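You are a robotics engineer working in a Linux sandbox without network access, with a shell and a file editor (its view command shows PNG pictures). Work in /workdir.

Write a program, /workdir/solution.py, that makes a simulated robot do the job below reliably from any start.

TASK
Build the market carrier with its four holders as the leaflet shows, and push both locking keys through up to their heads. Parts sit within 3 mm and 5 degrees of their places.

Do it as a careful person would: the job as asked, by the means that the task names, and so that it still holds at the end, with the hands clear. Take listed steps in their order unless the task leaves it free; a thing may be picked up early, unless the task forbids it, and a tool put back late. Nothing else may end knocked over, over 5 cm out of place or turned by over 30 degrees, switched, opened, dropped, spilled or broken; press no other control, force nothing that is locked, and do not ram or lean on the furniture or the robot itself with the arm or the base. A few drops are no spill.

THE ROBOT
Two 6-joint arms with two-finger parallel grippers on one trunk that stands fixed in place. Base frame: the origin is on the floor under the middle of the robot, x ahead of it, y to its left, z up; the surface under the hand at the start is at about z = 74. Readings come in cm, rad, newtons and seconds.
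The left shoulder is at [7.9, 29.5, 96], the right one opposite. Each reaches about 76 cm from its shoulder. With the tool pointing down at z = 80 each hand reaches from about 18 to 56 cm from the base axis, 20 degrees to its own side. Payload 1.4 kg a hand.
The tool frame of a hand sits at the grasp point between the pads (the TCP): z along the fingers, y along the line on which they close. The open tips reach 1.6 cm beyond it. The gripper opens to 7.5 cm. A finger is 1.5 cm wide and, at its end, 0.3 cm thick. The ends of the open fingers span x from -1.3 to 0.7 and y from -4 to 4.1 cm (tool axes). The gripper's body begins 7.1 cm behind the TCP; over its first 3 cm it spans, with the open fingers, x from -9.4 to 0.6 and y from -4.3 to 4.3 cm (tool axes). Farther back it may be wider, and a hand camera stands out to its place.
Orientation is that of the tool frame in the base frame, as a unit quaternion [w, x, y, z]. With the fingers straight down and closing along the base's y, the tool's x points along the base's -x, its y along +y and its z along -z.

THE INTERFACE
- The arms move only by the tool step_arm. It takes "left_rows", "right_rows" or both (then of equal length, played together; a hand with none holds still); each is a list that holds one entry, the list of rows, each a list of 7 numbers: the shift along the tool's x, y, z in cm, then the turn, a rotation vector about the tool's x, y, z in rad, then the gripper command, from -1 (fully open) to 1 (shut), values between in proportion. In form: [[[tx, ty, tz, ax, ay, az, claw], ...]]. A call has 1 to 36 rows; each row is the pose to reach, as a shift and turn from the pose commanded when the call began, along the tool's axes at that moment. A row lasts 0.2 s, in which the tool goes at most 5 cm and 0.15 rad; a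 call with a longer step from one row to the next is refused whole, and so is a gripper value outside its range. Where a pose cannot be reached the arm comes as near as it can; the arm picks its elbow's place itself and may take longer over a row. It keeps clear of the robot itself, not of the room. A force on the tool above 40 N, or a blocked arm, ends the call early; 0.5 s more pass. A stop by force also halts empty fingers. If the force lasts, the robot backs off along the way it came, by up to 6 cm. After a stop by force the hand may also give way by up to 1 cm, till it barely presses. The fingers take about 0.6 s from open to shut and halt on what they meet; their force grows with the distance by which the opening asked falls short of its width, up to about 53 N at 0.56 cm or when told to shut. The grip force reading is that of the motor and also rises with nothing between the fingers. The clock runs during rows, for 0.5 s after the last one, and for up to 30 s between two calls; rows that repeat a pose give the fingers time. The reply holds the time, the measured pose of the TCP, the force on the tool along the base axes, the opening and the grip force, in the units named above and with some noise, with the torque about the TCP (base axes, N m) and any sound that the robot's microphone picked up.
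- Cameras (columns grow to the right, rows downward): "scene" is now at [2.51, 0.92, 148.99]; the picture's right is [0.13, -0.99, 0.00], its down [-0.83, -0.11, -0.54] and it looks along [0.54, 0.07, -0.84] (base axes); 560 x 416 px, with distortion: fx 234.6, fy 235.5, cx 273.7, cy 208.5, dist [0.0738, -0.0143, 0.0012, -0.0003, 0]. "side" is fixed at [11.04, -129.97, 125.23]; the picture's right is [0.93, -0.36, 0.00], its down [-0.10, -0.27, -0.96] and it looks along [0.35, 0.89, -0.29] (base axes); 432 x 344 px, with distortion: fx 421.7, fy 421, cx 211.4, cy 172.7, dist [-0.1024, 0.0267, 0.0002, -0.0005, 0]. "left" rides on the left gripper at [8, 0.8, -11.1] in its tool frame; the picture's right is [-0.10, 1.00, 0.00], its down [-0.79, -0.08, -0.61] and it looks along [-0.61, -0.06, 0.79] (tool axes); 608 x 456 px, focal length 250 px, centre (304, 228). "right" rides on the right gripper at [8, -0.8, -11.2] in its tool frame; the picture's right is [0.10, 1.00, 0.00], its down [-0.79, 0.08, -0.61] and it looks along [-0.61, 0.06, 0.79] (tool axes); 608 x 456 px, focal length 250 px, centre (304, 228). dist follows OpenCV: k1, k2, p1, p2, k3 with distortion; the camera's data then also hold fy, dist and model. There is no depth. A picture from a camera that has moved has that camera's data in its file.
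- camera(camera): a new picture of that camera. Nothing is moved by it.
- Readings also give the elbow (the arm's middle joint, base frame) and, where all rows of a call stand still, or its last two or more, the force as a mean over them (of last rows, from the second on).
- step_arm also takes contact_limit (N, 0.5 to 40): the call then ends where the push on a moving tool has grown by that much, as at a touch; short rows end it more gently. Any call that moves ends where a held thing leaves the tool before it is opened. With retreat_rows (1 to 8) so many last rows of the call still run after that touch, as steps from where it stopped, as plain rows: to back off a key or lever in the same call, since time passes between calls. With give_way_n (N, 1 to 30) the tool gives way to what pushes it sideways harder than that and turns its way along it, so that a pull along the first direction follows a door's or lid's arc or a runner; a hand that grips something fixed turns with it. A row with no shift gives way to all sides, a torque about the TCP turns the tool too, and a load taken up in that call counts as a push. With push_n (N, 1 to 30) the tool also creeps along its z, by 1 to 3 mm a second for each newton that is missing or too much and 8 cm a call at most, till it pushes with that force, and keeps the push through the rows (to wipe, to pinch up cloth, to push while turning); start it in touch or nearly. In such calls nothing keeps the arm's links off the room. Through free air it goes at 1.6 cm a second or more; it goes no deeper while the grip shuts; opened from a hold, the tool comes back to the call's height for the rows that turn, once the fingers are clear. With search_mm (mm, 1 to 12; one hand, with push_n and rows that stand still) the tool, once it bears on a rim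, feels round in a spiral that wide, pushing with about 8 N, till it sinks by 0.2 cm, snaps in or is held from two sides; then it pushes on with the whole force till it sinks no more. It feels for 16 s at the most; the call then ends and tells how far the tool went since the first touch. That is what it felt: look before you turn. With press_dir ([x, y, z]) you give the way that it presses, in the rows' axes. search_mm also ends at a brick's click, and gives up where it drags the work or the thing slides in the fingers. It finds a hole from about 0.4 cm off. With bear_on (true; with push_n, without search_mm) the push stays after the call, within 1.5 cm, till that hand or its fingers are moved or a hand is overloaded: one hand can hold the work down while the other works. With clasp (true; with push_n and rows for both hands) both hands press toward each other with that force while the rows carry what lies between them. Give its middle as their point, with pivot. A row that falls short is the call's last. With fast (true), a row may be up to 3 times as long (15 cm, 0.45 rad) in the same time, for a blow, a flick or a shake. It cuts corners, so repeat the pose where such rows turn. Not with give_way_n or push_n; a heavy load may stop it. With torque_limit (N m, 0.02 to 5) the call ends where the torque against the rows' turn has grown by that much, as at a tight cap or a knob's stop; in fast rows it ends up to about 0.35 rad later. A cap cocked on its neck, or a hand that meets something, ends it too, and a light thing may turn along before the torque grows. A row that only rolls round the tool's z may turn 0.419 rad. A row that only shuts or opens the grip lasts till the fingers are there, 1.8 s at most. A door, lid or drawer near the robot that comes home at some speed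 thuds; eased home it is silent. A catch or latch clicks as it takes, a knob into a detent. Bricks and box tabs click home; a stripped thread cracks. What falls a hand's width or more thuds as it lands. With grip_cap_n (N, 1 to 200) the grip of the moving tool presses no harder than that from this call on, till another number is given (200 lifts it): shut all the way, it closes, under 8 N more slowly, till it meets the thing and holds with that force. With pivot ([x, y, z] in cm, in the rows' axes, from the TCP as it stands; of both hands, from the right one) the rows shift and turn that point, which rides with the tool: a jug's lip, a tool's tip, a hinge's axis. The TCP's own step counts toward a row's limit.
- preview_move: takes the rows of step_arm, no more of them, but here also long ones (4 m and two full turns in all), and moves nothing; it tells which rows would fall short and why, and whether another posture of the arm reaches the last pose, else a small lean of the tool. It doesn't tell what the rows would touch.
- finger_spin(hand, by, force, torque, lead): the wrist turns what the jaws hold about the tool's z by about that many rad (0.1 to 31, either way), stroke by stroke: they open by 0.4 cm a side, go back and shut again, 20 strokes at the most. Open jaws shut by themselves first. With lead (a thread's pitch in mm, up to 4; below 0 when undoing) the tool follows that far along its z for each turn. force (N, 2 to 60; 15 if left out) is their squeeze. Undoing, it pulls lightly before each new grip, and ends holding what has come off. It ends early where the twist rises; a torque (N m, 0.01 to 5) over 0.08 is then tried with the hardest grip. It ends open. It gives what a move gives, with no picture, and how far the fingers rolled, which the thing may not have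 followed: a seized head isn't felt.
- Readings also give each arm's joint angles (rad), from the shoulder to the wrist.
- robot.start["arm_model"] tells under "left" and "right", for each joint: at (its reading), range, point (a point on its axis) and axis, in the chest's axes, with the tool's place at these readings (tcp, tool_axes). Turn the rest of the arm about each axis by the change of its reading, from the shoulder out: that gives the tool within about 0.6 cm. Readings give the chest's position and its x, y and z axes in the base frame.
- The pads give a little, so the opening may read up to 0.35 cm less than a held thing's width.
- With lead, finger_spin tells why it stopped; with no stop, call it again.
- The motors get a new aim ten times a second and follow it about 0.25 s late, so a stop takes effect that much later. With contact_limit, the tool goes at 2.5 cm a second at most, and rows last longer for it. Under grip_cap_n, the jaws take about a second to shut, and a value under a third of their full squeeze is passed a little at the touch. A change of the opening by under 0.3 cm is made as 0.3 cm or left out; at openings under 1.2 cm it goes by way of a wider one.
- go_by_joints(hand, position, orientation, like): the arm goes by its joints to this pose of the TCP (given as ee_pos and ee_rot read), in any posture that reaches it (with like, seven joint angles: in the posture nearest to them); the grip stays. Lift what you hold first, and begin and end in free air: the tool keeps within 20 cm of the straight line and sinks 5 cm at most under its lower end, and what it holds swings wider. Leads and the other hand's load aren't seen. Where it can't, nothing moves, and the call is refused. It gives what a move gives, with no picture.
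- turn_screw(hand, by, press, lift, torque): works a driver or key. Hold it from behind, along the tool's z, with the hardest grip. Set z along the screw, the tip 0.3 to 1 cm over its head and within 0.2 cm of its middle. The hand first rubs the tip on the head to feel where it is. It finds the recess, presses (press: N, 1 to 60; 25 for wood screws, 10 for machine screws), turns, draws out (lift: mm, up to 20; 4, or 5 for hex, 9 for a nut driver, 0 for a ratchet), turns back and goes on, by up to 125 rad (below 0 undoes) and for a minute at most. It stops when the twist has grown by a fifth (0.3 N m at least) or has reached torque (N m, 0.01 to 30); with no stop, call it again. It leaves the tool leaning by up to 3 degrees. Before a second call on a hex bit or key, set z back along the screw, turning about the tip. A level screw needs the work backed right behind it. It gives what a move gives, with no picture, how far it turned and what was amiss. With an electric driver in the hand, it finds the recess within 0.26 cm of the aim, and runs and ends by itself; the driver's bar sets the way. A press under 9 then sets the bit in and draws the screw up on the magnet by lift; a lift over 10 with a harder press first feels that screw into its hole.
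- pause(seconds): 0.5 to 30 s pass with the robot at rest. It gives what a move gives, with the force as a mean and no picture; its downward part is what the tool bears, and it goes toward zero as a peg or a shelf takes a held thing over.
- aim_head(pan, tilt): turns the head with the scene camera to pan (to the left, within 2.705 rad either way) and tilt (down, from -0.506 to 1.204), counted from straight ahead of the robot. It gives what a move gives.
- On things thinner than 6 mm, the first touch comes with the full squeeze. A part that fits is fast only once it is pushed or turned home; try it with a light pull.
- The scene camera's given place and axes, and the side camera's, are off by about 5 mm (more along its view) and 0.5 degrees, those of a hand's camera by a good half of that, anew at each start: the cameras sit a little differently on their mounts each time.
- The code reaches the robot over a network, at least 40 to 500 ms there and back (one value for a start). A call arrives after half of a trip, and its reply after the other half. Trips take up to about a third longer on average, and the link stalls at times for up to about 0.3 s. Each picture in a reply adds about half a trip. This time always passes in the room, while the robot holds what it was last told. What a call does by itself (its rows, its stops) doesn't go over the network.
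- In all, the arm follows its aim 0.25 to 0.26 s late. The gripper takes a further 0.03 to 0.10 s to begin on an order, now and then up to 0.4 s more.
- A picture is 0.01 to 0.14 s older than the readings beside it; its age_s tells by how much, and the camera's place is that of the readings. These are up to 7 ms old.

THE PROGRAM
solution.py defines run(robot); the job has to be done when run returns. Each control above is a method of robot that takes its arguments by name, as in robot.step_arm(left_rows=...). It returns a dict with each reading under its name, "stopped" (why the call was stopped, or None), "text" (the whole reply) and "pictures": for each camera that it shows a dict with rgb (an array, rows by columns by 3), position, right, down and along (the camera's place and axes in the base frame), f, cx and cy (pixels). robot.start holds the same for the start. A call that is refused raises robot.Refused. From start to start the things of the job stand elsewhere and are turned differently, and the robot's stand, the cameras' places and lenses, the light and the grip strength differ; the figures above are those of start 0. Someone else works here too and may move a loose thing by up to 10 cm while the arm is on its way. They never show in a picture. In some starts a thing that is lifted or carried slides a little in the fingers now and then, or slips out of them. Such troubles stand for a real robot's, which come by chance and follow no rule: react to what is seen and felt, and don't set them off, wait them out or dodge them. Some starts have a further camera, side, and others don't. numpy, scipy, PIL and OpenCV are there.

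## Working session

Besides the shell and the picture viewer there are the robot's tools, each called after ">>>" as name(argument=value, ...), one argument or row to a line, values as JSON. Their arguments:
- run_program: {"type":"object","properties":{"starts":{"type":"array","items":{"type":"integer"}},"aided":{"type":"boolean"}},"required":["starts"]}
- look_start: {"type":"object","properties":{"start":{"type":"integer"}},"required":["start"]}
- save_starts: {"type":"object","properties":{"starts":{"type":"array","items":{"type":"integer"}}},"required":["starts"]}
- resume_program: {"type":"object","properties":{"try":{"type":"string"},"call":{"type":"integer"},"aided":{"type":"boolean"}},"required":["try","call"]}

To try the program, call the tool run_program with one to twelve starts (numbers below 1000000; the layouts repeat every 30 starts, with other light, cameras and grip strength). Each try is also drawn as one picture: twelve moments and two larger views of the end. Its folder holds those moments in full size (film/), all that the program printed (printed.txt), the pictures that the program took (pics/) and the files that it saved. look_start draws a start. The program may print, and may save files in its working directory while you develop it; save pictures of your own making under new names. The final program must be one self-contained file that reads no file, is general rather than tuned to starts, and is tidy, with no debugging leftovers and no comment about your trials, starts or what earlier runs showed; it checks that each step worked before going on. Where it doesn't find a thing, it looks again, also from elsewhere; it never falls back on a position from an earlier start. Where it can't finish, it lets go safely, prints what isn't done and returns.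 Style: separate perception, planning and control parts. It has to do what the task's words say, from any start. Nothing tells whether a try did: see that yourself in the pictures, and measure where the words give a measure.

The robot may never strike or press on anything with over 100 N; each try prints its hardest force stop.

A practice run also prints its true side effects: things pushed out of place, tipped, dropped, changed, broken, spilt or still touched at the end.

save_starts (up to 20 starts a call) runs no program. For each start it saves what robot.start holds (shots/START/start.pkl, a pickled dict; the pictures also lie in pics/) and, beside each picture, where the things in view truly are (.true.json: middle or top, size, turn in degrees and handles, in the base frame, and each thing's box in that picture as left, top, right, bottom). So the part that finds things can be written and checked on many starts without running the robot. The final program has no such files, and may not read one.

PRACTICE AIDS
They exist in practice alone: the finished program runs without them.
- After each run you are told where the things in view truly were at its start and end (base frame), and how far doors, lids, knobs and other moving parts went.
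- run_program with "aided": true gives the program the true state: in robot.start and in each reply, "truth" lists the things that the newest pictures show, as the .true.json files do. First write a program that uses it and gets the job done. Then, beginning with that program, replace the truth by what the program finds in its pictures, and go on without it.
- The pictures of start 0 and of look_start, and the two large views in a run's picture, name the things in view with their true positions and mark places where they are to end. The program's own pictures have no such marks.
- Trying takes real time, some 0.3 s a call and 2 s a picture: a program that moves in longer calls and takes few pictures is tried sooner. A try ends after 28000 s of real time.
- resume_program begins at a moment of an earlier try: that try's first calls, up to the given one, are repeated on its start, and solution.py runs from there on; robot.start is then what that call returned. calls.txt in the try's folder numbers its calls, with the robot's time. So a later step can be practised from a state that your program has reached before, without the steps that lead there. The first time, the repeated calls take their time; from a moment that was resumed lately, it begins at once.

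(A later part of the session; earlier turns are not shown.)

```bash
cd /workdir && sed -n 181,197p runs/044_start116/trace.txt | cut -c1-110; python3 - <<'E'
import cv2,numpy as np
ims=[cv2.resize(cv2.imread('runs/044_start116/o%d.jpg'%n),(608,456),interpolation=cv2.INTER_AREA) for n in (130,132,133,134,135,148)]
cv2.imwrite('v/a.jpg',np.vstack([np.hstack(ims[:3]),np.hstack(ims[3:])]))
E
```

```text
  INSERT [ 0. -0.  1.] z [ 0.   0.5 -0.9]
    o125r 66/84 fl 291/323 #324 [-56.6 -11.2 66.8|1.0 2.7 -18.8]  
    o126s 35/46 fl 91/114 #325 [-57.2 -11.0 67.2|1.1 2.8 -18.8]  
    o127r 67/85 fl 227/243 #327 [-1.6 -0.0 45.1|0.3 0.1 -0.3]  
    o128s 28/36 fl 91/117 #328 [-1.9 -0.1 45.4|0.3 0.2 -0.3]  
    o129r 66/85 fl 225/243 #330 [-1.5 -0.0 45.7|0.3 0.2 -0.1]  
    o130l 90/103 fl 138/157 #331 [-2.1 -0.1 46.2|0.4 0.4 -0.0]  
   try 1
    o131r 58/84 fl 170/195 #333 [2.6 5.3 17.4|11.9 -3.0 0.5]  
    o132l 56/60 fl 126/145 #334 [2.5 5.2 17.6|11.9 -3.0 0.5]  
    start #338 [3.5 4.2 19.0|11.9 -2.9 0.6]  
    o133r 39/56 fl 124/145 !blo #340 [-0.2 0.4 0.1|0.0 -0.3 -0.1]  
    o134l 43/50 fl 120/134 #341 [-0.4 0.4 0.1|0.0 -0.1 -0.0]  
    worked True #341 [-0.4 0.4 0.1|0.0 -0.1 -0.0]  F[4. 1. 3.]
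    o135r 95/111 fl 211/253 !blo #345 [-0.0 -0.5 -0.0|-0.4 -0.1 -0.1]  
    o136l 70/76 fl 117/133 #346 [-0.2 -0.5 0.1|-0.4 -0.0 -0.1]  
  DONE long divider tries 1 short 0.00 [45.9, 2.9, 77.4] 86.0 0 [75.0, 79.8]
```

View /workdir/v/a.jpg

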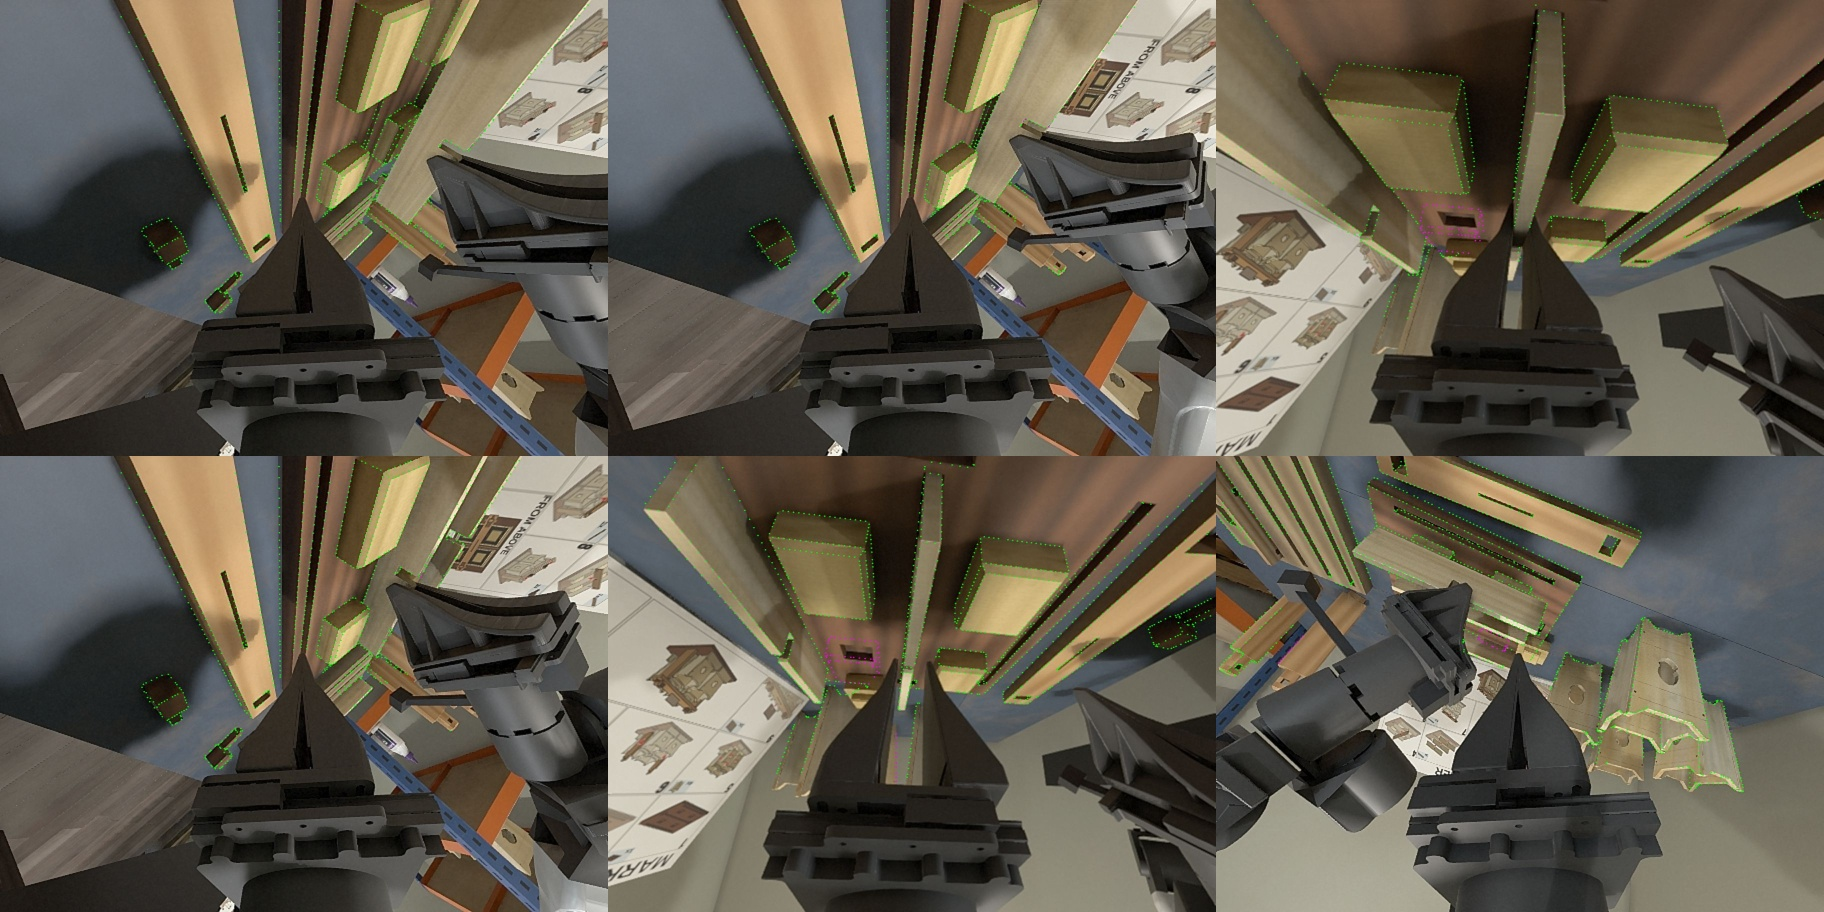

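```bash
cd /workdir && grep -n "missed\|misses" src/*.py | cut -c1-190; sed -n '/def observe/,/^    def review/p' src/d1_scene.py
```

```text
src/d0_vision.py:221:                misses = offsets - rows @ step
src/d0_vision.py:222:                weighted = rows.T * clear / (1 + (misses / width) ** 2) / variances
src/d1_scene.py:23:        self.seen = self.missed = 0
src/d1_scene.py:114:        thing.seen = thing.missed = 0
src/d1_scene.py:187:        fits, misses = {}, []
src/d1_scene.py:200:                thing.seen, thing.missed = thing.seen + 1, 0
src/d1_scene.py:204:                misses.append(thing)
src/d1_scene.py:206:                thing.missed += bare.sum() > 0.4 * len(bare) + 2
src/d1_scene.py:207:        picture.pose, picture.fits, picture.misses = self.camera(picture), fits, misses
src/g0_survey.py:101:        shares = [p.fits[thing].share if thing in p.fits else 0.3 for p in pictures if thing in (*p.fits, *p.misses)]
src/g0_survey.py:142:            base.missed = 1
src/g0_survey.py:150:            thing.missed = 0
src/g0_survey.py:153:            elif thing.parent is not self.stock.rack or thing in self.find_base(thing.parent).misses:
src/g0_survey.py:166:                and any(t in p.misses for p in pictures) and not any(t in p.fits for p in pictures)}
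src/g1_handling.py:37:            if hold.unseen or any(thing in p.fits for p in pictures) or not any(thing in p.misses for p in pictures):
src/g1_handling.py:76:            if thing in pictures[0].misses and (thing.missed or not short):
src/g1_handling.py:93:            raise Trouble(f"the fingers missed the {hold.thing.name}")
src/g1_handling.py:171:        if thing in self.look(hold.hand).misses:
src/g2_fitting.py:126:        short = self.short_of(thing, seat) if seen or not any(thing in p.misses for p in pictures) else np.inf
src/g3_job.py:142:        if seat.thing is not None and seat.thing.missed > 1:
src/g3_job.py:209:        return gap > 0.3 or (as_planned and hold.thing not in self.look(hold.hand).misses)
src/g3_job.py:226:        self.find_again(*(thing for thing in (self.floor, self.stock.rack, *self.loose()) if thing.missed))
src/g3_job.py:256:        return [seat for seat in self.seats if self.astray(seat) or seat.thing.missed]
    def observe(self, picture, things=None):
        """Learn from a picture, and note in it the things that it showed and those that it should have."""
        screens = self.screens(picture)
        sights = {thing: self.sight(picture, thing, screens) for thing in things or self.known()}
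        fits, misses = {}, []
        for thing in sorted(sights, key=lambda t: -len(sights[t])):
            sight = sights[thing]
            if len(sight) < 12:
                break
            unsure = [] if any(t.parent not in SIDE for t in fits) else list(SIDE.keys() & {picture.camera})
            fit = self.match(sight, thing, unsure)
            if fit and self.shifted(sight, fit) > 5:
                screens = self.screens(picture)
                sights = {t: self.sight(picture, t, screens) for t in sights}
                fit = self.match(sights[thing], thing, unsure) if len(sights[thing]) >= 12 else None
            if fit:
                fits[thing] = fit
                thing.seen, thing.missed = thing.seen + 1, 0
                if thing.surety < 30 and thing.parent not in SIDE:
                    self.weigh(picture, thing, screens)
            elif len(sight) >= 25:
                misses.append(thing)
                bare = sight.bare(EYE)
                thing.missed += bare.sum() > 0.4 * len(bare) + 2
        picture.pose, picture.fits, picture.misses = self.camera(picture), fits, misses

    def review(self, pictures):
```

```bash
cd /workdir && for d in runs/044_* runs/042_* runs/037_* runs/036_*; do [ -f $d/trace.txt ] && echo "$(basename $d) $(grep -o ' ![a-z][a-z][a-z]\**' $d/trace.txt | sed 's/\*\**/*/' | sort | uniq -c | awk '{printf "%s%s ",$2,$1}')"; done; sed -n '/def bare/,/^    def /p' src/d0_vision.py; sed -n '/    def match/,/^    def observe/p' src/d1_scene.py; cat src/d3_stock.py | sed -n '/def missing/,$p'
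```

```text
044_start114 !bar2 
044_start115 !blo*2 !hol1 
044_start116 !blo30 !flo1 !hol2 
044_start118 !hol1 
044_start119 !bar*2 !hol4 
044_start120 !hol6 !hol*1 
044_start121 
044_start122 !hol1 
044_start123 !hol2 !upr1 
044_start124 !hol1 
044_start125 !hol1 
044_start126 !hol6 
042_start1008 !blo2 !car1 !hol3 
042_start1068 !blo1 !rac1 
042_start108 !hol1 
037_start45 
036_start38 !blo*1 !div3 !hol1 
036_start42 !blo1 !hol3 
036_start43 !blo1 
036_start44 !blo2 !hol3 !upr1 
036_start45 !hol3 !key2 !upr1 
036_start46 
036_start55 
036_start59 !hol5 
036_start60 !hol1 
036_start61 !blo5 !hol31 
036_start64 !flo2 
036_start71 !hol1 !hol*1 
    def bare(self, motion):
        """For the points inside the shape: whether the picture shows the table there instead."""
        points = apply(self.relative @ motion, self.inner)
        pixels = self.picture.project(points[points[:, 2] > 3])
        return self.picture.warmth[self.picture.cells(pixels[self.picture.within(pixels)])] < 0.04


class Fit:
    """The motion of a shape, likely under the covariance, that best lays its edges on those in the sights."""

    PIXEL_NOISE, SHAPE_NOISE = 0.7, 0.05

    def __init__(self, sights, covariance, rng):
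    def match(self, sight, thing, unsure):
        """Fit one thing to a picture and, if it is there, update the estimate; a long step moves the mean only."""
        picture = sight.picture
        T = self.pose(thing, picture.postures)
        sight.relative = inverse(self.camera(picture)) @ T
        rows = adjoint(inverse(T)) @ (self.sensitivity(thing, picture.postures) - self.camera_sensitivity(picture))
        middle = adjoint(shift(*sight.points.mean(0)))
        blur = np.linalg.norm(apply(sight.relative, sight.points.mean(0))) / picture.focal[0]
        noise = middle * np.r_[[0.01 + 0.12 * blur] * 3, [0.0008 + 0.12 * blur / thing.shape.radius] * 3]
        expected = rows @ self.covariance @ rows.T + noise @ noise.T
        fit = Fit([sight], expected, self.rng)
        if fit.share < 0.65 and len(sight) >= 25:
            mishap = self.mishap(thing, unsure)
            wider = expected + rows @ mishap @ rows.T
            other = Fit([sight], wider, self.rng)
            if other.share > max(0.55, fit.share + 0.15) and other.stands():
                fit, expected = other, wider
                self.covariance += mishap
        if fit.share < 0.42 + 2 / len(sight) or not fit.stands() or fit.surprise > 45:
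            return None
        gain = self.covariance @ rows.T @ fit.prior
        self.correct(gain @ fit.motion)
        if self.shifted(sight, fit) <= 5:
            self.covariance -= gain @ (expected - np.linalg.inv(fit.prior + fit.information)) @ gain.T
            self.covariance = (self.covariance + self.covariance.T) / 2
        return fit
    def missing(self, shape=None):
        return [t for t in self.scene.things if not t.known and shape in (None, t.shape)]

    def reject(self, thing):
        """The thing is not where it seemed to be found."""
        self.rejected.append((thing.shape, self.scene.pose(thing)))
        thing.local = None

    def finder(self, pictures):
        middle = self.table if self.table is not None else self.scene.pose(self.floor)[:2, 3] + (8, -1)
        return Finder(self.scene, pictures, np.c_[middle - TABLE_HALF, middle + TABLE_HALF], self.rejected)

    def find_floor(self, picture):
        for T in Finder(self.scene, [picture], ((15, 90), (-45, 45))).find(FLOOR):
            self.scene.put(self.floor, None, FLOOR.at_rest(T), lying(1.0, 0.03))
            self.scene.observe(picture)
            break
        return self.floor.known

    def find_furniture(self, pictures):
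        """The table lies about the floor, and the leaflet stands behind it."""
        finder, (x, y) = self.finder(pictures), self.scene.pose(self.floor)[:2, 3]
        self.table = finder.fit(TABLE, shift(x + 8, y - 1, TABLE_TOP), np.array([2, 2, 0.1, 0.002, 0.002, 0.005]))[0][:2, 3]
        self.leaflet = finder.fit(LEAFLET, shift(x + 16.5, y, TABLE_TOP), np.array([2, 5, 0.3, 0.005, 0.02, 0.12]))[0]
        self.scene.furniture = [(LEAFLET, self.leaflet, 0.3)]

    def find_rack(self, finder):
        for T in finder.find(FULL_RACK):
            T = RACK.at_rest(T)
            self.scene.put(self.rack, None, T, lying(0.3, 0.02))
            for thing, (_, place) in zip(self.racked, RACK_LOAD):
                self.scene.put(thing, self.rack, T @ place, IN_RACK, T @ place)
            for thing in (self.rack, *self.racked):
                finder.admit(thing)
            break

    def find_loose(self, finder, shape, anyhow):
        wanted = self.missing(shape)
        for thing, T in zip(wanted, finder.find(shape, anyhow) if wanted else ()):
            if anyhow and not shape.is_resting(T):
                self.scene.put(thing, None, T, 0.2 * shape.wobble, T @ shift(*shape.middle))
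            else:
                self.scene.put(thing, None, shape.at_rest(T), lying(0.3, 0.3 / shape.radius))
            thing.surety = 0.0 if anyhow and shape in TWO_FACED else np.inf
            finder.admit(thing)

    def search(self, pictures, shapes=BY_SIZE, anyhow=True):
        """Find the missing parts of these shapes: those that stand on the table, or all however they lie."""
        shapes = [shape for shape in shapes if self.missing(shape)]
        finder = self.finder(pictures) if shapes else None
        for shape in shapes:
            if shape is RACK:
                self.find_rack(finder)
            elif self.rack.known or shape not in dict(RACK_LOAD):
                self.find_loose(finder, shape, anyhow)

    def take(self, pictures):
        """Find all parts, the large ones first: they bring the pictures into line for the small ones."""
        self.search(pictures, BY_SIZE[:4], anyhow=False)
        self.scene.review(pictures)
        for shapes, anyhow in itertools.product((BY_SIZE[:4], BY_SIZE[4:]), (False, True)):
            self.search(pictures, shapes, anyhow)
        self.scene.review(pictures)
```

```bash
cd /workdir && grep -n '!hol\|!blo\|DONE\|>>' runs/036_start61/trace.txt | cut -c1-75 | awk '{printf "%s | ", $0} NR%2==0{print ""}' | sed 's/  */ /g' | head -40; sed -n '/^class Finder/,$p' src/d2_finder.py
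```

```text
72: DONE seat block tries 1 short 0.00 | 115: DONE seat block tries 1 short 0.00 [51.3, 9.0, 76.4] 91.0 0 [74.8, 78 | 
143: DONE seat block tries 1 short 0.00 [41.3, -2.2, 76.4] -90.0 0 [74.8, | 147: o99l 78/97 fl 28/34 !hol #267 | 
149: o101l 93/109 fl - !hol #270 | 187: DONE seat block tries 1 short 0.00 [41.3, 9.0, 76.4] -90.0 0 [74.8, 7 | 
199:>> Mishap: the left arm was stopped | 242: DONE long divider tries 1 short 0.00 [55.7, 3.4, 77.4] 90.0 0 [75.0, | 
270: DONE long divider tries 1 short 0.00 [46.3, 3.3, 77.4] 90.0 0 [75.0, | 296: DONE long divider tries 1 short 0.00 [36.9, 3.3, 77.4] 90.0 0 [75.0, | 
311: o209r 44/66 fl 166/177 !hol #509 [-0.2 1.3 61.0|-0.2 -0.7 -0.2] | 312: o210l 114/143 fl 105/145 !hol #510 [0.6 3.6 61.1|3.2 0.6 -0.9] | 
314: o211r 50/84 fl 167/184 !hol #512 [0.7 -1.4 44.1|-0.6 -0.0 0.1] | 315: o212l 103/136 fl 111/157 !hol #513 [0.6 -1.4 43.9|-0.5 -0.1 0.2] | 
317: o213r 46/66 fl 153/200 !hol #516 [-0.4 1.2 1.1|0.1 0.2 -0.2] | 318: o214l 78/101 fl 100/135 !hol #517 [-0.2 1.2 1.2|0.2 0.1 -0.1] | 
320: o215r 79/100 fl 211/260 !hol #521 [-0.2 0.1 0.1|-0.3 -0.4 0.1] | 321: o216l 76/104 fl 104/144 !hol #522 [-0.4 0.3 0.2|-0.2 -0.3 0.1] | 
322: DONE cross divider tries 1 short 0.00 [46.3, 3.3, 77.4] 90.0 0 [75.0, | 324: o217s 67/89 fl 75/82 !hol #525 | 
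338:>> Mishap: a thing was not where it had been | 366: DONE holder tries 1 short 0.00 [51.1, -2.3, 83.7] 0.0 0 [75.8, 91.6] | 
382: o257r 88/143 fl 151/165 !blo #604 [9.8 -6.8 62.1|-0.0 -0.2 0.3] | 385: o259r 150/225 fl 146/159 !blo #607 [0.0 2.0 24.5|0.2 -0.0 0.1] | 
388: o261r 151/201 fl 147/160 !blo #611 [-0.0 1.2 -0.4|0.1 -0.0 0.2] | 391: o263r 163/227 fl 150/162 !blo #616 [0.2 0.6 -0.4|-0.0 -0.1 0.1] | 
392: DONE holder tries 1 short 0.00 [51.1, 9.0, 83.7] 0.0 0 [75.8, 91.6] | 418: DONE holder tries 1 short 0.00 | 
449: o302r 126/168 fl 74/98 !hol #702 [2.0 2.0 24.3|0.6 -0.4 0.1] | 456: DONE holder tries 1 short 0.00 | 
484:>> Mishap: the upright's seat is out of reach | 520: DONE upright tries 1 short 0.00 [46.2, 15.2, 85.9] -89.0 0 [74.5, 97. | 
546: DONE upright tries 1 short 0.00 [46.3, -8.4, 85.8] -89.0 0 [74.5, 97. | 574: o387l 52/78 fl - !hol #901 [2.1 0.5 21.9|0.7 -0.5 0.3] sway[-0.6 0 | 
583: DONE handle bar tries 2 short 0.00 [46.2, 3.3, 94.4] -90.0 0 [93.6, 9 | 585: o393s 10/12 fl 34/37 !hol #915 | 
587: o395s - fl 11/12 !hol #918 | 589: o397s - fl 13/16 !hol #921 | 
609: DONE locking key tries 1 short 2.41 [46.2, 12.5, 96.2] 90.0 3 [95.2, | 612: o411s 10/13 fl 35/38 !hol #951 | 
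614: o413s 10/13 fl 35/38 !hol #954 | 619: DONE squeeze short 0.03 gaps [5.6, 4.35, 3.31, 3.28, 4.87, 4.87] [46. | 
621: o417s 14/16 fl 35/38 !hol #969 | 623: o419s - fl 20/22 !hol #972 | 
625: o421s - fl 22/25 !hol #975 | 631: o424s - fl 21/23 !hol #984 | 
633: o426s - fl 22/24 !hol #987 | 638: o428s 17/20 fl 35/38 !hol #995 | 
642: o432s - fl - !hol #1001 | 650: o437s - fl 34/37 !hol #1013 [-45.5 -0.0 18.4|-0.6 -0.2 -0.0] sway[0 | 
662: DONE locking key tries 1 short 2.31 [46.3, -5.8, 96.2] -89.0 7 [95.1, | 665: o446s 11/14 fl 40/47 !hol #1033 | 
667: o448s - fl 39/46 !hol #1036 | 669: o450s - fl 36/41 !hol #1039 | 
672: DONE squeeze short 0.02 gaps [5.51, 4.23, 3.31, 3.28, 4.87, 4.87] [46 | 674: o452s - fl 33/36 !hol #1053 | 
678: o456s - fl - !hol #1059 | 698: DONE stall card tries 1 short 0.00 [46.2, 3.2, 96.7] -90.0 0 [94.2, 9 | 
700: o471l 26/31 fl 24/33 !blo #1095 | 704:>> calls 1101 t 2076.1 | 
class Finder:
    """Searches some pictures for parts: by colour or relief first, then by edges, then by a close fit."""

    STEP = 0.6

    def __init__(self, scene, pictures, bounds, rejected=()):
        self.scene, self.bounds, self.rejected = scene, bounds, rejected
        self.outlooks = [Outlook(scene, picture) for picture in pictures]
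        self.grid = np.stack(np.meshgrid(*[np.arange(a, b, self.STEP) for a, b in bounds], [0.0], indexing="ij"), -1)[:, :, 0]
        self.layers = {}

    def admit(self, thing):
        """A thing that has just been found hides what is behind it."""
        screens = [(thing.shape, self.scene.pose(thing), -0.01)]
        for outlook in self.outlooks:
            outlook.cover(screens)
            outlook.screens += screens
        self.layers = {}

    def layer(self, height):
        """For the grid at about this height: the share of pictures that show unexplained wood; -inf where none can be."""
        index = round(height / self.STEP)
        if index not in self.layers:
            points = self.grid + UP * index * self.STEP
            framed, against, shown, support = np.zeros((4, *self.grid.shape[:2]))
            for outlook in self.outlooks:
                pixels, deep, inside, in_sight = outlook.locate(points)
                cells = outlook.picture.cells(pixels)
                framed += inside
                against += inside & (outlook.bareness[cells] > 1 + 0.7 * outlook.picture.focal[0] / np.maximum(deep, 3))
                shown += in_sight
                explained = outlook.depth[cells[0] // outlook.CELL, cells[1] // outlook.CELL] < outlook.FAR
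                support += in_sight * np.clip((outlook.picture.warmth[cells] - 0.04) / 0.1, 0, 1) * (1 - 0.55 * explained)
            possible = against <= framed // 6
            for thing in self.scene.known():
                local = apply(inverse(self.scene.pose(thing)), points[possible])
                possible[possible] = ((local < thing.shape.low + 0.5) | (local > thing.shape.high - 0.5)).any(1)
            self.layers[index] = np.float32(np.where(possible, support / (shown + 0.5), -np.inf))
        return self.layers[index]

    def candidates(self, shape, rest):
        """Poses of the resting shape that the pictures' colours allow."""
        middle = apply(rest, shape.middle)
        rest = shift(-middle[0], -middle[1], TABLE_TOP) @ rest
        reach = np.linalg.norm(apply(rest, shape.corners)[:, :2], axis=1).max()
        sweep = np.pi if len(shape.twins) > 1 and abs(rest[2, 2]) > 0.99 else 2 * np.pi
        border, (rows, columns) = int(reach / self.STEP) + 2, self.grid.shape[:2]
        layers = [np.pad(self.layer(z), border, constant_values=-np.inf) for z in apply(rest, shape.inner)[:, 2]]
        turned = turn(2, np.linspace(0, sweep, int(sweep * reach / 0.8) + 1, endpoint=False)) @ rest
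        offsets = np.round(apply(turned, shape.inner)[..., :2] / self.STEP).astype(int) + border
        merits = np.array([sum(layer[i:i + rows, j:j + columns] for layer, (i, j) in zip(layers, row)) for row in offsets])
        best = np.flatnonzero(merits > 0.3 * len(layers))
        best = best[np.argsort(-merits.flat[best])[:8000]]
        which, row, column = np.unravel_index(best, merits.shape)
        return turn(2, np.zeros(len(best)), self.grid[row, column]) @ turned[which]

    def relief(self):
        return Relief(self.outlooks, self.bounds)

    def solids(self):
        return [(t.shape, self.scene.pose(t)) for t in self.scene.known()] + [item[:2] for item in self.scene.furniture]

    def sunk(self, shape, poses):
        """How deep the shape at each pose would lie in the table or in a known thing."""
        points = apply(poses, np.vstack([shape.inner, shape.spheres[::2, :3]]))
        depths = TABLE_TOP - points[..., 2].min(1)
        for thing in self.scene.known():
            T = self.scene.pose(thing)
            near = np.linalg.norm(apply(poses, shape.middle) - apply(T, thing.shape.middle), axis=1) < shape.radius + thing.shape.radius
            if near.any():
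                depths[near] = np.maximum(depths[near], -surface_near(thing.shape, apply(inverse(T), points[near]))[1].min(1))
        return depths

    def perches(self, shape):
        """Poses of the shape, in any attitude and on anything, that the relief and the pictures' edges suggest."""
        for solid, T in self.solids():
            self.relief.explain(solid, T)
        rng, middle, sunk = self.scene.rng, shift(*shape.middle), functools.partial(self.sunk, shape)
        poses = np.vstack([np.zeros((0, 4, 4))] + [draped(shape, heap, rng) for heap in self.relief.heaps()])
        for count, step in ((80, 0.45), (40, 0.3), (20, 0.2), (10, 0.12)):
            poses = poses[in_batches(sunk, poses, 500) < 0.3 + step]
            poses = distinct(shape, poses[np.argsort(-self.likeness(shape, poses, 2))], 1.0, count)
            moves = np.vstack([FLIPS, from_vector(step * shape.wobble * rng.normal(size=(60, 6)))])
            poses = (poses[:, None] @ middle @ moves @ inverse(middle)).reshape(-1, 4, 4)
        return poses[sunk(poses) < 0.45]

    def likeness(self, shape, poses, every):
        points, directions, sides, shown = template(shape)
        out = np.zeros(len(poses))
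        for i in range(0, len(poses), 600):
            T = poses[i:i + 600]
            here, beyond = apply(T, points[::every]), apply(T, (points + 0.1 * directions)[::every])
            for outlook in self.outlooks:
                pixels, deep, _, in_sight = outlook.locate(here)
                tangents = outlook.locate(beyond)[0] - pixels
                side = (apply(inverse(T), outlook.pose[:3, 3]) - shape.middle) @ sides.T
                near = outlook.picture.nearness(pixels, tangents, 2.0)
                out[i:i + 600] += ((near - 0.35) * in_sight * shown[side.argmax(1), ::every]).sum(1)
        return out

    def fit(self, shape, T, spreads, own_axes=False):
        """The close fit of the shape near T, with these spreads along the base's axes or its own: (pose, fit)."""
        sights = [s for o in self.outlooks for s in [Sight(o.picture, o.pose, shape, T, o.screens)] if len(s) >= 6]
        if not sights:
            return T, None
        rows = adjoint(shift(*shape.middle) if own_axes else inverse(T) @ shift(*apply(T, shape.middle))) * spreads
        fit = Fit(sights, rows @ rows.T, self.scene.rng)
        return T @ from_vector(fit.motion), fit

    def ruled_out(self, shape, T):
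        """Whether the shape at T would stand in another thing, or on nothing, or where it has turned out not to be."""
        return (any(solid.distance(apply(inverse(place) @ T, shape.inner)).min() < -0.15 for solid, place in self.solids())
                or self.sunk(shape, T[None])[0] < -0.9
                or any(other is shape and mismatch(shape, T, place) < 2 for other, place in self.rejected))

    def judged(self, shape, poses, *freedom):
        """Yields (merit, pose) for those of the likeliest poses that stand a close fit."""
        likeness = self.likeness(shape, poses, 1)
        for start in distinct(shape, poses[np.argsort(-likeness)[:(likeness > 0).sum()]], 1.3, 6):
            T, fit = self.fit(shape, start, *freedom)
            if fit and fit.count >= 30 and fit.share > 0.55 and fit.stands() and not self.ruled_out(shape, T):
                yield fit.hits - 0.5 * fit.count, T

    def find(self, shape, anyhow=False):
        """Yields poses at which the pictures show the shape, standing or anyhow, the clearest first. Admit each before the next."""
        poses = np.vstack([self.candidates(shape, rest) for rest in (shape.rests if anyhow else shape.rests[:1])])
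        poses = poses[np.argsort(-self.likeness(shape, poses, 3))[:1200]]
        while True:
            found = list(self.judged(shape, poses, np.array([0.35, 0.35, 0.08, 0.01, 0.01, 0.5 / shape.radius])))
            if anyhow:
                found += self.judged(shape, self.perches(shape), 0.15 * shape.wobble, True)
            if not found:
                return
            T = max(found, key=lambda item: item[0])[1]
            yield T
            poses = poses[np.linalg.norm(apply(poses, shape.middle) - apply(T, shape.middle), axis=1) > 1.5]


def distinct(shape, poses, apart, count):
    """The first so many of the poses that are this far apart."""
    kept = np.zeros((0, 4, 4))
    while len(poses) and len(kept) < count:
        kept, poses = np.vstack([kept, poses[:1]]), poses[mismatch(shape, poses, poses[0]) > apart]
    return kept


def mismatch(shape, poses, T):
    """How far the shape's corners at the pose(s) lie from those at T or at its twin."""
    corners = cuboid(*np.c_[shape.low, shape.high])
    return np.min([np.linalg.norm(apply(poses, corners) - apply(T @ twin, corners), axis=-1).max(-1)
                   for twin in shape.twins], 0)
```

```bash
cd /workdir && sed -n 8,32p src/d1_scene.py; sed -n 104,128p src/d1_scene.py; cat rs.py
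```

```text
IN_RACK = np.array([0.1, 0.08, 0.02, 0.03, 0.03, 0.006])
SLIP = np.array([0.04, 0.003, 0.04, 0.002, 0.015, 0.002])


class Thing:
    """A part. It rides on its parent: a hand, another thing, or None for the table.

    Surety is the evidence that it is not the other way up.
    """

    def __init__(self, name, shape, slot):
        self.name, self.shape, self.slot = name, shape, slot
        self.parent = self.local = None
        self.seen = self.missed = 0
        self.surety = np.inf

    @property
    def known(self):
        return self.local is not None


class Scene:
    """A Kalman filter over the errors of both arms, the head camera and every part's pose."""
    # ---- changes

    def add(self, name, shape):
        first = 78 + 6 * len(self.things)
        self.things.append(Thing(name, shape, slice(first, first + 6)))
        return self.things[-1]

    def put(self, thing, parent, T, spreads, axes=None):
        """Start afresh on a thing: it rides on the parent, at the pose T in the base frame."""
        thing.parent, thing.local = parent, inverse(self.pose(parent)) @ T
        thing.seen = thing.missed = 0
        self.covariance[thing.slot] = self.covariance[:, thing.slot] = 0
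        self.loosen(thing, spreads, axes)

    def stir(self, thing, spreads, axes=None):
        """The covariance of a motion of the thing, about its origin and the base's axes unless others are given."""
        T, rows = self.pose(thing), np.zeros((len(self.covariance), 6))
        rows[thing.slot] = adjoint(inverse(T) @ (shift(*T[:3, 3]) if axes is None else axes)) * spreads
        return rows @ rows.T

    def loosen(self, thing, spreads, axes=None):
        self.covariance += self.stir(thing, spreads, axes)

    def mishap(self, thing, hands):
        """The covariance for when the thing was shifted, or one of these hands stands off its model."""
# python3 rs.py RUNDIR CALL [main.py]: a solution that goes on from a snapshot
import sys,base64,zlib,glob,cat
d=glob.glob('/workdir/runs/%s*'%sys.argv[1])[0]; blob=base64.b64encode(zlib.compress(open('%s/s%04d.pkl'%(d,int(sys.argv[2])),'rb').read())).decode()
main=open(sys.argv[3]).read() if len(sys.argv)>3 else '''
def main(x):
    for k in range(len(x.seats)): x.persist(x.fill_all,x.seats[:k+1])
    x.persist(x.finish)
'''
open('/workdir/lib.py','w').write(cat.source())
open('/workdir/solution.py','w').write(cat.source()+'\n\n'+open('/workdir/dev.py').read()+main+'''
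BLOB=%r
def run(robot):
    x=restore(robot,pickle.loads(zlib.decompress(base64.b64decode(BLOB))))
    try: main(x)
    except Trouble as e: print('GAVE UP',e)
    finally: pickle.dump(LOG,open('log.pkl','wb'))
    x.stand_clear()
'''%blob)
print(d)
```

```bash
cd /workdir && cat src/g3_job.py
```

```text
# ======================================================================================
# The job: the whole carrier
# ======================================================================================

LAST_PARTS = UPRIGHT, BAR, KEY


class Builder(Fitter):
    """Works through the leaflet. Destination is where the floor is yet to be slid to."""

    destination, rack_shoved = None, False

    def loose(self, shape=None):
        """The parts that are still to be fitted."""
        fitted = [seat.thing for seat in self.seats]
        return [t for t in self.scene.known(shape) if t not in fitted and t.shape not in (FLOOR, RACK)]

    def on_table(self):
        return [t for t in self.loose() if t.parent is None]

    def giving(self, thing, seat, T):
        return {hand: self.planner.giving(hand, thing, seat, T) for hand in SIDE}

    def put_by(self, plan):
        """Carry out a plan for putting a thing down elsewhere. Returns whether there was one."""
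        if plan and not self.skim(plan[0]):
            self.pick(plan[0])
            self.set_down(*plan)
        return plan is not None

    def site(self):
        """The floor's pose for the work, and the boxes that are to be kept free for it and the carrier."""
        floor = self.scene.pose(self.floor) if self.destination is None else self.destination
        return floor, self.planner.track(self.floor, floor) + moved_boxes(floor, CARRIER_BULK)

    def aside(self, thing, harmless=lambda: True, reserved=()):
        """A plan for putting a thing out of the carrier's way, ready for its seat; or None."""
        floor, kept = self.site()
        seat = next(seat for seat in self.seats if seat.shape is thing.shape and seat.thing is None)
        with self.planner.supposing(without=self.loose()):
            give = {hand: np.minimum(costs, 6) for hand, costs in self.giving(thing, seat, floor @ seat.place).items()}
        return self.planner.by_way_of_table(thing, give, [*kept, *reserved], harmless)

    def vacate_spot(self, thing):
        """Move a smaller part off a spot where this one could be put aside. Returns whether that could be done."""
        planner, smaller = self.planner, [t for t in self.on_table() if t.shape.radius < thing.shape.radius]
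        with planner.supposing(self.site()[1], smaller):
            spots = planner.spots(thing, thing.shape.stable[:1])
        groups = dict.fromkeys(tuple(planner.touched_by(moved_boxes(T, thing.shape.boxes), smaller, 1.6)) for T in spots)
        for group in sorted(filter(None, groups), key=len)[:8]:
            with planner.supposing(without=group):
                plan = self.aside(thing)
            if plan and any(self.put_by(self.aside(t, reserved=moved_boxes(plan[1], thing.shape.boxes))) for t in group):
                return True
        return False

    def blockers(self, place, works, wanted):
        """A few things near the place whose absence lets works() come true, none of them needless."""
        def works_without(things):
            with self.planner.supposing(without=things):
                return works()

        things = sorted((t for t in self.on_table() if t not in wanted),
                        key=lambda t: np.linalg.norm((self.scene.pose(t)[:3, 3] - place)[:2]) - t.shape.high[2])[:7]
        if not works_without(things):
            return []
        for thing in things[::-1]:
            rest = [t for t in things if t is not thing]
            things = rest if works_without(rest) else things
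        return things

    def make_room(self, place, works, wanted=()):
        """Move one of the things that keep works() from being true. Returns whether that could be done."""
        things = self.blockers(place, works, wanted)

        def harmless():
            with self.planner.supposing(without=things):
                return works()

        return (any(self.put_by(self.aside(thing, harmless)) for thing in things)
                or (len(wanted) < 2 and any(self.free(thing, wanted) for thing in things)))

    def free(self, thing, others=()):
        """Move one of the things that keep the hands from this one, or else shove it. Returns whether that could be done."""
        if self.planner.can_take(thing):
            return False
        if self.make_room(self.scene.pose(thing)[:3, 3], lambda: self.planner.can_take(thing), [thing, *others]):
            return True
        return thing.parent is None and any(self.shove_for(thing, moved) for moved in (thing, *self.bases_near(thing)))

    def bases_near(self, thing):
        """The floor, and the rack unless it has been shoved before, where they are right beside the thing."""
        return [base for base in (self.floor, self.stock.rack)[:2 - self.rack_shoved]
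                if self.planner.touched_by(moved_boxes(base.local, base.shape.boxes), [thing], 1.5)]

    def shove_for(self, thing, moved):
        """Shove a thing, or a base beside it a little, so that it is easier to take. Returns whether that could be done."""
        planner = self.planner
        shoves = [shove for hand in SIDE for shove in planner.shoves(hand, moved)
                  if moved is thing or np.linalg.norm(shove[1]) < (3 if moved.shape is RACK else 5)]
        with planner.supposing(self.site()[1] if self.destination is not None or thing.shape in LAST_PARTS else (), self.loose()):
            after = np.array([np.mean([planner.hindrance(thing, moved, end) for end in ends]) for _, _, ends in shoves])
            worthwhile = after < max(planner.hindrance(thing, moved, moved.local) - 0.2, 5)
        if worthwhile.any():
            costs = np.where(worthwhile, 2 * after, np.inf) + [hold.cost for hold, _, _ in shoves]
            self.shove(*shoves[costs.argmin()][:2])
            self.rack_shoved |= moved.shape is RACK
        return worthwhile.any()

    def clear_up(self, but=None):
        """One step toward having no fallen part, but one of this shape, lie on another. Returns whether nothing more can be done."""
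        for thing in self.on_table():
            others = [t for t in self.scene.known() if t not in (thing, self.stock.rack)]
            if (thing.shape is not but and not thing.shape.is_resting(thing.local)
                    and any(self.planner.touched_by(moved_boxes(self.scene.pose(t), t.shape.boxes), [thing], 0.6) for t in others)
                    and self.put_by(self.aside(thing))):
                return False
        return True

    def draw_in(self):
        """One step toward having the floor within reach. Returns whether nothing more can be done for that."""
        for goal in self.planner.workplaces(self.floor):
            self.destination = goal
            in_way = self.planner.touched_by(self.planner.track(self.floor, goal), self.on_table(), 1.5)
            if not in_way:
                self.slide_floor(goal)
                break
            thing = max(in_way, key=lambda t: t.shape.radius)
            if self.put_by(self.aside(thing)) or self.free(thing) or self.vacate_spot(thing):
                return False
        self.destination = None
        return True

    def set_out(self):
        """One step toward having the last parts where the carrier won't hem them in. Returns whether they are."""
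        with self.planner.supposing(moved_boxes(self.scene.pose(self.floor), CARRIER_BULK), self.loose()):
            hemmed = [t for t in self.on_table() if t.shape in LAST_PARTS and not self.planner.can_take(t, askew=False)]
        return not any(self.put_by(self.aside(thing)) or (thing.local[2, 2] < 0.9 and self.free(thing)) for thing in hemmed)

    def fill(self, seat):
        """One step toward having the seat filled. Returns whether it is."""
        if seat.thing is not None and seat.thing.missed > 1:
            seat.thing, seat.short = None, 0.0
            raise Trouble(f"a {NAMES[seat.shape]} has left its seat")
        uppermost = all(s.thing is None or s.shape is seat.shape for s in self.seats[self.seats.index(seat):])
        if seat.thing is not None and uppermost and seat.shape not in SWAY and self.astray(seat):
            seat.thing = None
            raise Trouble(f"a {NAMES[seat.shape]} stands askew")
        if seat.thing is not None:
            if seat.short > HOME_SLACK / 2:
                self.squeeze_home(seat)
            return seat.short < HOME_SLACK
        if self.clear_up(seat.shape):
            self.fetch(seat)
        return False

    def fit(self, seat, hold, *passing):
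        """Take a part and fit it, with the other hand if a pose and a hold for passing it on are given."""
        if self.skim(hold):
            return
        self.pick(hold)
        if passing:
            self.pass_on(hold, *passing)
        self.insert(self.hold, seat)

    def bring(self, seat, things, give):
        """Fit one of these parts by one of the given grasps, or do something that makes that possible. Returns whether it did."""
        planner, goal = self.planner, self.seat_pose(seat) @ seat.last
        holds = [hold for thing in things for hold in [planner.direct(thing, goal, give)] if hold]
        if holds:
            self.fit(seat, min(holds, key=lambda hold: hold.cost))
        if holds or any(self.put_by(planner.by_way_of_table(thing, give)) for thing in things):
            return True
        for plan in filter(None, (planner.by_way_of_air(thing, goal, give) for thing in things)):
            self.fit(seat, *plan)
            return True
        onward = {hand: grasps(seat.shape).costs + 5 * (give[hand].min() < give[OTHER[hand]].min()) for hand in SIDE}
        return any(map(self.free, things)) or any(
            self.put_by(planner.righting(thing) or planner.by_way_of_table(thing, onward)) or self.vacate_spot(thing) for thing in things)

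    def fetch(self, seat):
        """One step toward having a part in the seat, if possible one that sits askew in the carrier or lies on something."""
        def rank(thing):
            return 0 if thing.parent is self.floor else 1 if thing.parent is None and not thing.shape.is_resting(thing.local) else 2

        def in_reach():
            return min(costs.min() for costs in self.giving(things[0], seat, T).values()) < np.inf

        T, things = self.seat_pose(seat), sorted(self.loose(seat.shape), key=rank)
        if not in_reach():
            if not self.make_room(T[:3, 3], in_reach):
                raise Trouble(f"the {things[0].name}'s seat is out of reach")
            return
        groups = [list(group) for _, group in itertools.groupby(things, rank)]
        if not any(self.bring(seat, group, self.giving(group[0], seat, T)) for group in groups):
            raise Trouble(f"no way to take the {things[0].name}")

    def fill_all(self, seats):
        """One step on the first of these seats that isn't filled, or on the last if its part is in hand. Returns whether all are."""
        if self.hold is not None:
            self.insert(self.hold, seats[-1])
        return all(self.fill(seat) for seat in seats)

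    def still_holds(self, hold):
        """Whether the thing is in the fingers at all, however it has turned there. The card is too thin to be felt."""
        as_planned, gap = self.fingers_hold(hold), self.arms[hold.hand].gap
        if gap > 0.3:
            hold.width = hold.width if as_planned else gap + 0.1
        return gap > 0.3 or (as_planned and hold.thing not in self.look(hold.hand).misses)

    def recover(self):
        """After a mishap: free the hands, but for the card, which can't stand, and find what is not where it was."""
        hold = self.hold
        if hold is not None and self.still_holds(hold):
            self.park(OTHER[hold.hand])
            if hold.thing.shape is not CARD:
                self.set_down(hold, self.planner.resting_place(hold))
        elif hold is not None:
            self.hold, arm = None, self.arms[hold.hand]
            self.scene.put(hold.thing, None, self.planner.landing(hold.thing), lying(3, 1))
            if self.planner.space(hold.hand, arm.gap).gaps(arm.model.solve(shift(z=LIFT) @ arm.tool()))[0] > 0.5:
                arm.glide(shift(z=LIFT) @ arm.tool())
            self.find_again(hold.thing)
        self.park_both()
        self.look("scene")
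        self.find_again(*(thing for thing in (self.floor, self.stock.rack, *self.loose()) if thing.missed))
        self.search_table()

    def persist(self, step, *arguments):
        """Repeat a step till it tells that it is done, recovering from each mishap."""
        mishaps, trouble, self.excused = 0, None, []
        for _ in range(25):
            try:
                if trouble:
                    self.recover()
                trouble = None
                if step(*arguments):
                    return
            except Trouble as error:
                print("Mishap:", error)
                for hand, arm in self.arms.items():
                    self.planner.shunned[hand].append(arm.tool())
                mishaps, trouble = mishaps + 1, error
                if mishaps > 8:
                    raise
        raise Trouble("the work makes no headway")

    def misplaced(self):
        """Look the carrier over. Returns the seats whose parts are not in place."""
        self.expect_sway()
        top = apply(self.scene.pose(self.floor), (0, 0, 15))
        for hand, side in SIDE.items():
            self.park_both()
            for way in ((-0.8, 0.3 * side, 0.7), (-0.1, 0.5 * side, 1)):
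                self.look_from(hand, top, way, 28)
        return [seat for seat in self.seats if self.astray(seat) or seat.thing.missed]

    def straighten(self, seat):
        """Take hold of the bar or the card, and set it upright."""
        thing, here = seat.thing, self.scene.pose(seat.thing)
        costs = {hand: (self.planner.rate(hand, thing, [here], TAKING_PLAY) + grasps(seat.shape).costs)[None] for hand in SIDE}
        hold = self.planner.hold(thing, costs, [])
        if hold is None:
            raise Trouble(f"no way to take hold of the {thing.name}")
        self.grip(hold)
        arm, goal = self.arms[hold.hand], hold.tool(self.planned_pose(seat))
        try:
            arm.glide(goal, step=0.2)
            arm.settle(goal, goal[:3, 3])
            arm.relax()
        finally:
            self.draw_off(hold, hold.gap)

    def finish(self):
        """One step toward having every part in place. Returns whether nothing more can be done for that."""
        wrong = self.misplaced()
        if not self.fill_all(self.seats):
            return False
        for seat in wrong:
            if seat.shape in (BAR, KEY, CARD) and seat.touch_ups < 3:
                seat.touch_ups += 1
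                if seat.shape is KEY:
                    self.check(seat, [])
                    self.fill(seat)
                else:
                    self.straighten(seat)
                return False
        for seat in wrong:
            print(f"Not in place: a {NAMES[seat.shape]}")
        return True

    def build(self):
        self.survey()
        self.search_table()
        self.seats = leaflet_seats(np.sign(self.scene.pose(self.floor)[0, 1]))
        self.persist(self.clear_up)
        self.persist(self.draw_in)
        for count, seat in enumerate(self.seats):
            if seat.shape is not self.seats[count - 1].shape:
                self.persist(self.set_out)
            self.persist(self.fill_all, self.seats[:count + 1])
        self.persist(self.finish)

    def stand_clear(self):
        """Put down what is held, and take both hands away."""
        with contextlib.suppress(Trouble):
            if self.hold is not None and self.still_holds(self.hold):
                self.set_down(self.hold, self.planner.resting_place(self.hold))
        with contextlib.suppress(Trouble):
            self.park_both()


def run(robot):
    builder = Builder(robot)
    try:
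        builder.build()
    except Trouble as trouble:
        left = [NAMES[seat.shape] for seat in builder.seats if seat.thing is None or seat.short > HOME_SLACK]
        print(f"Not finished: {trouble}. Still to be fitted: {', '.join(left) if builder.seats else 'all parts'}.")
    builder.stand_clear()
```

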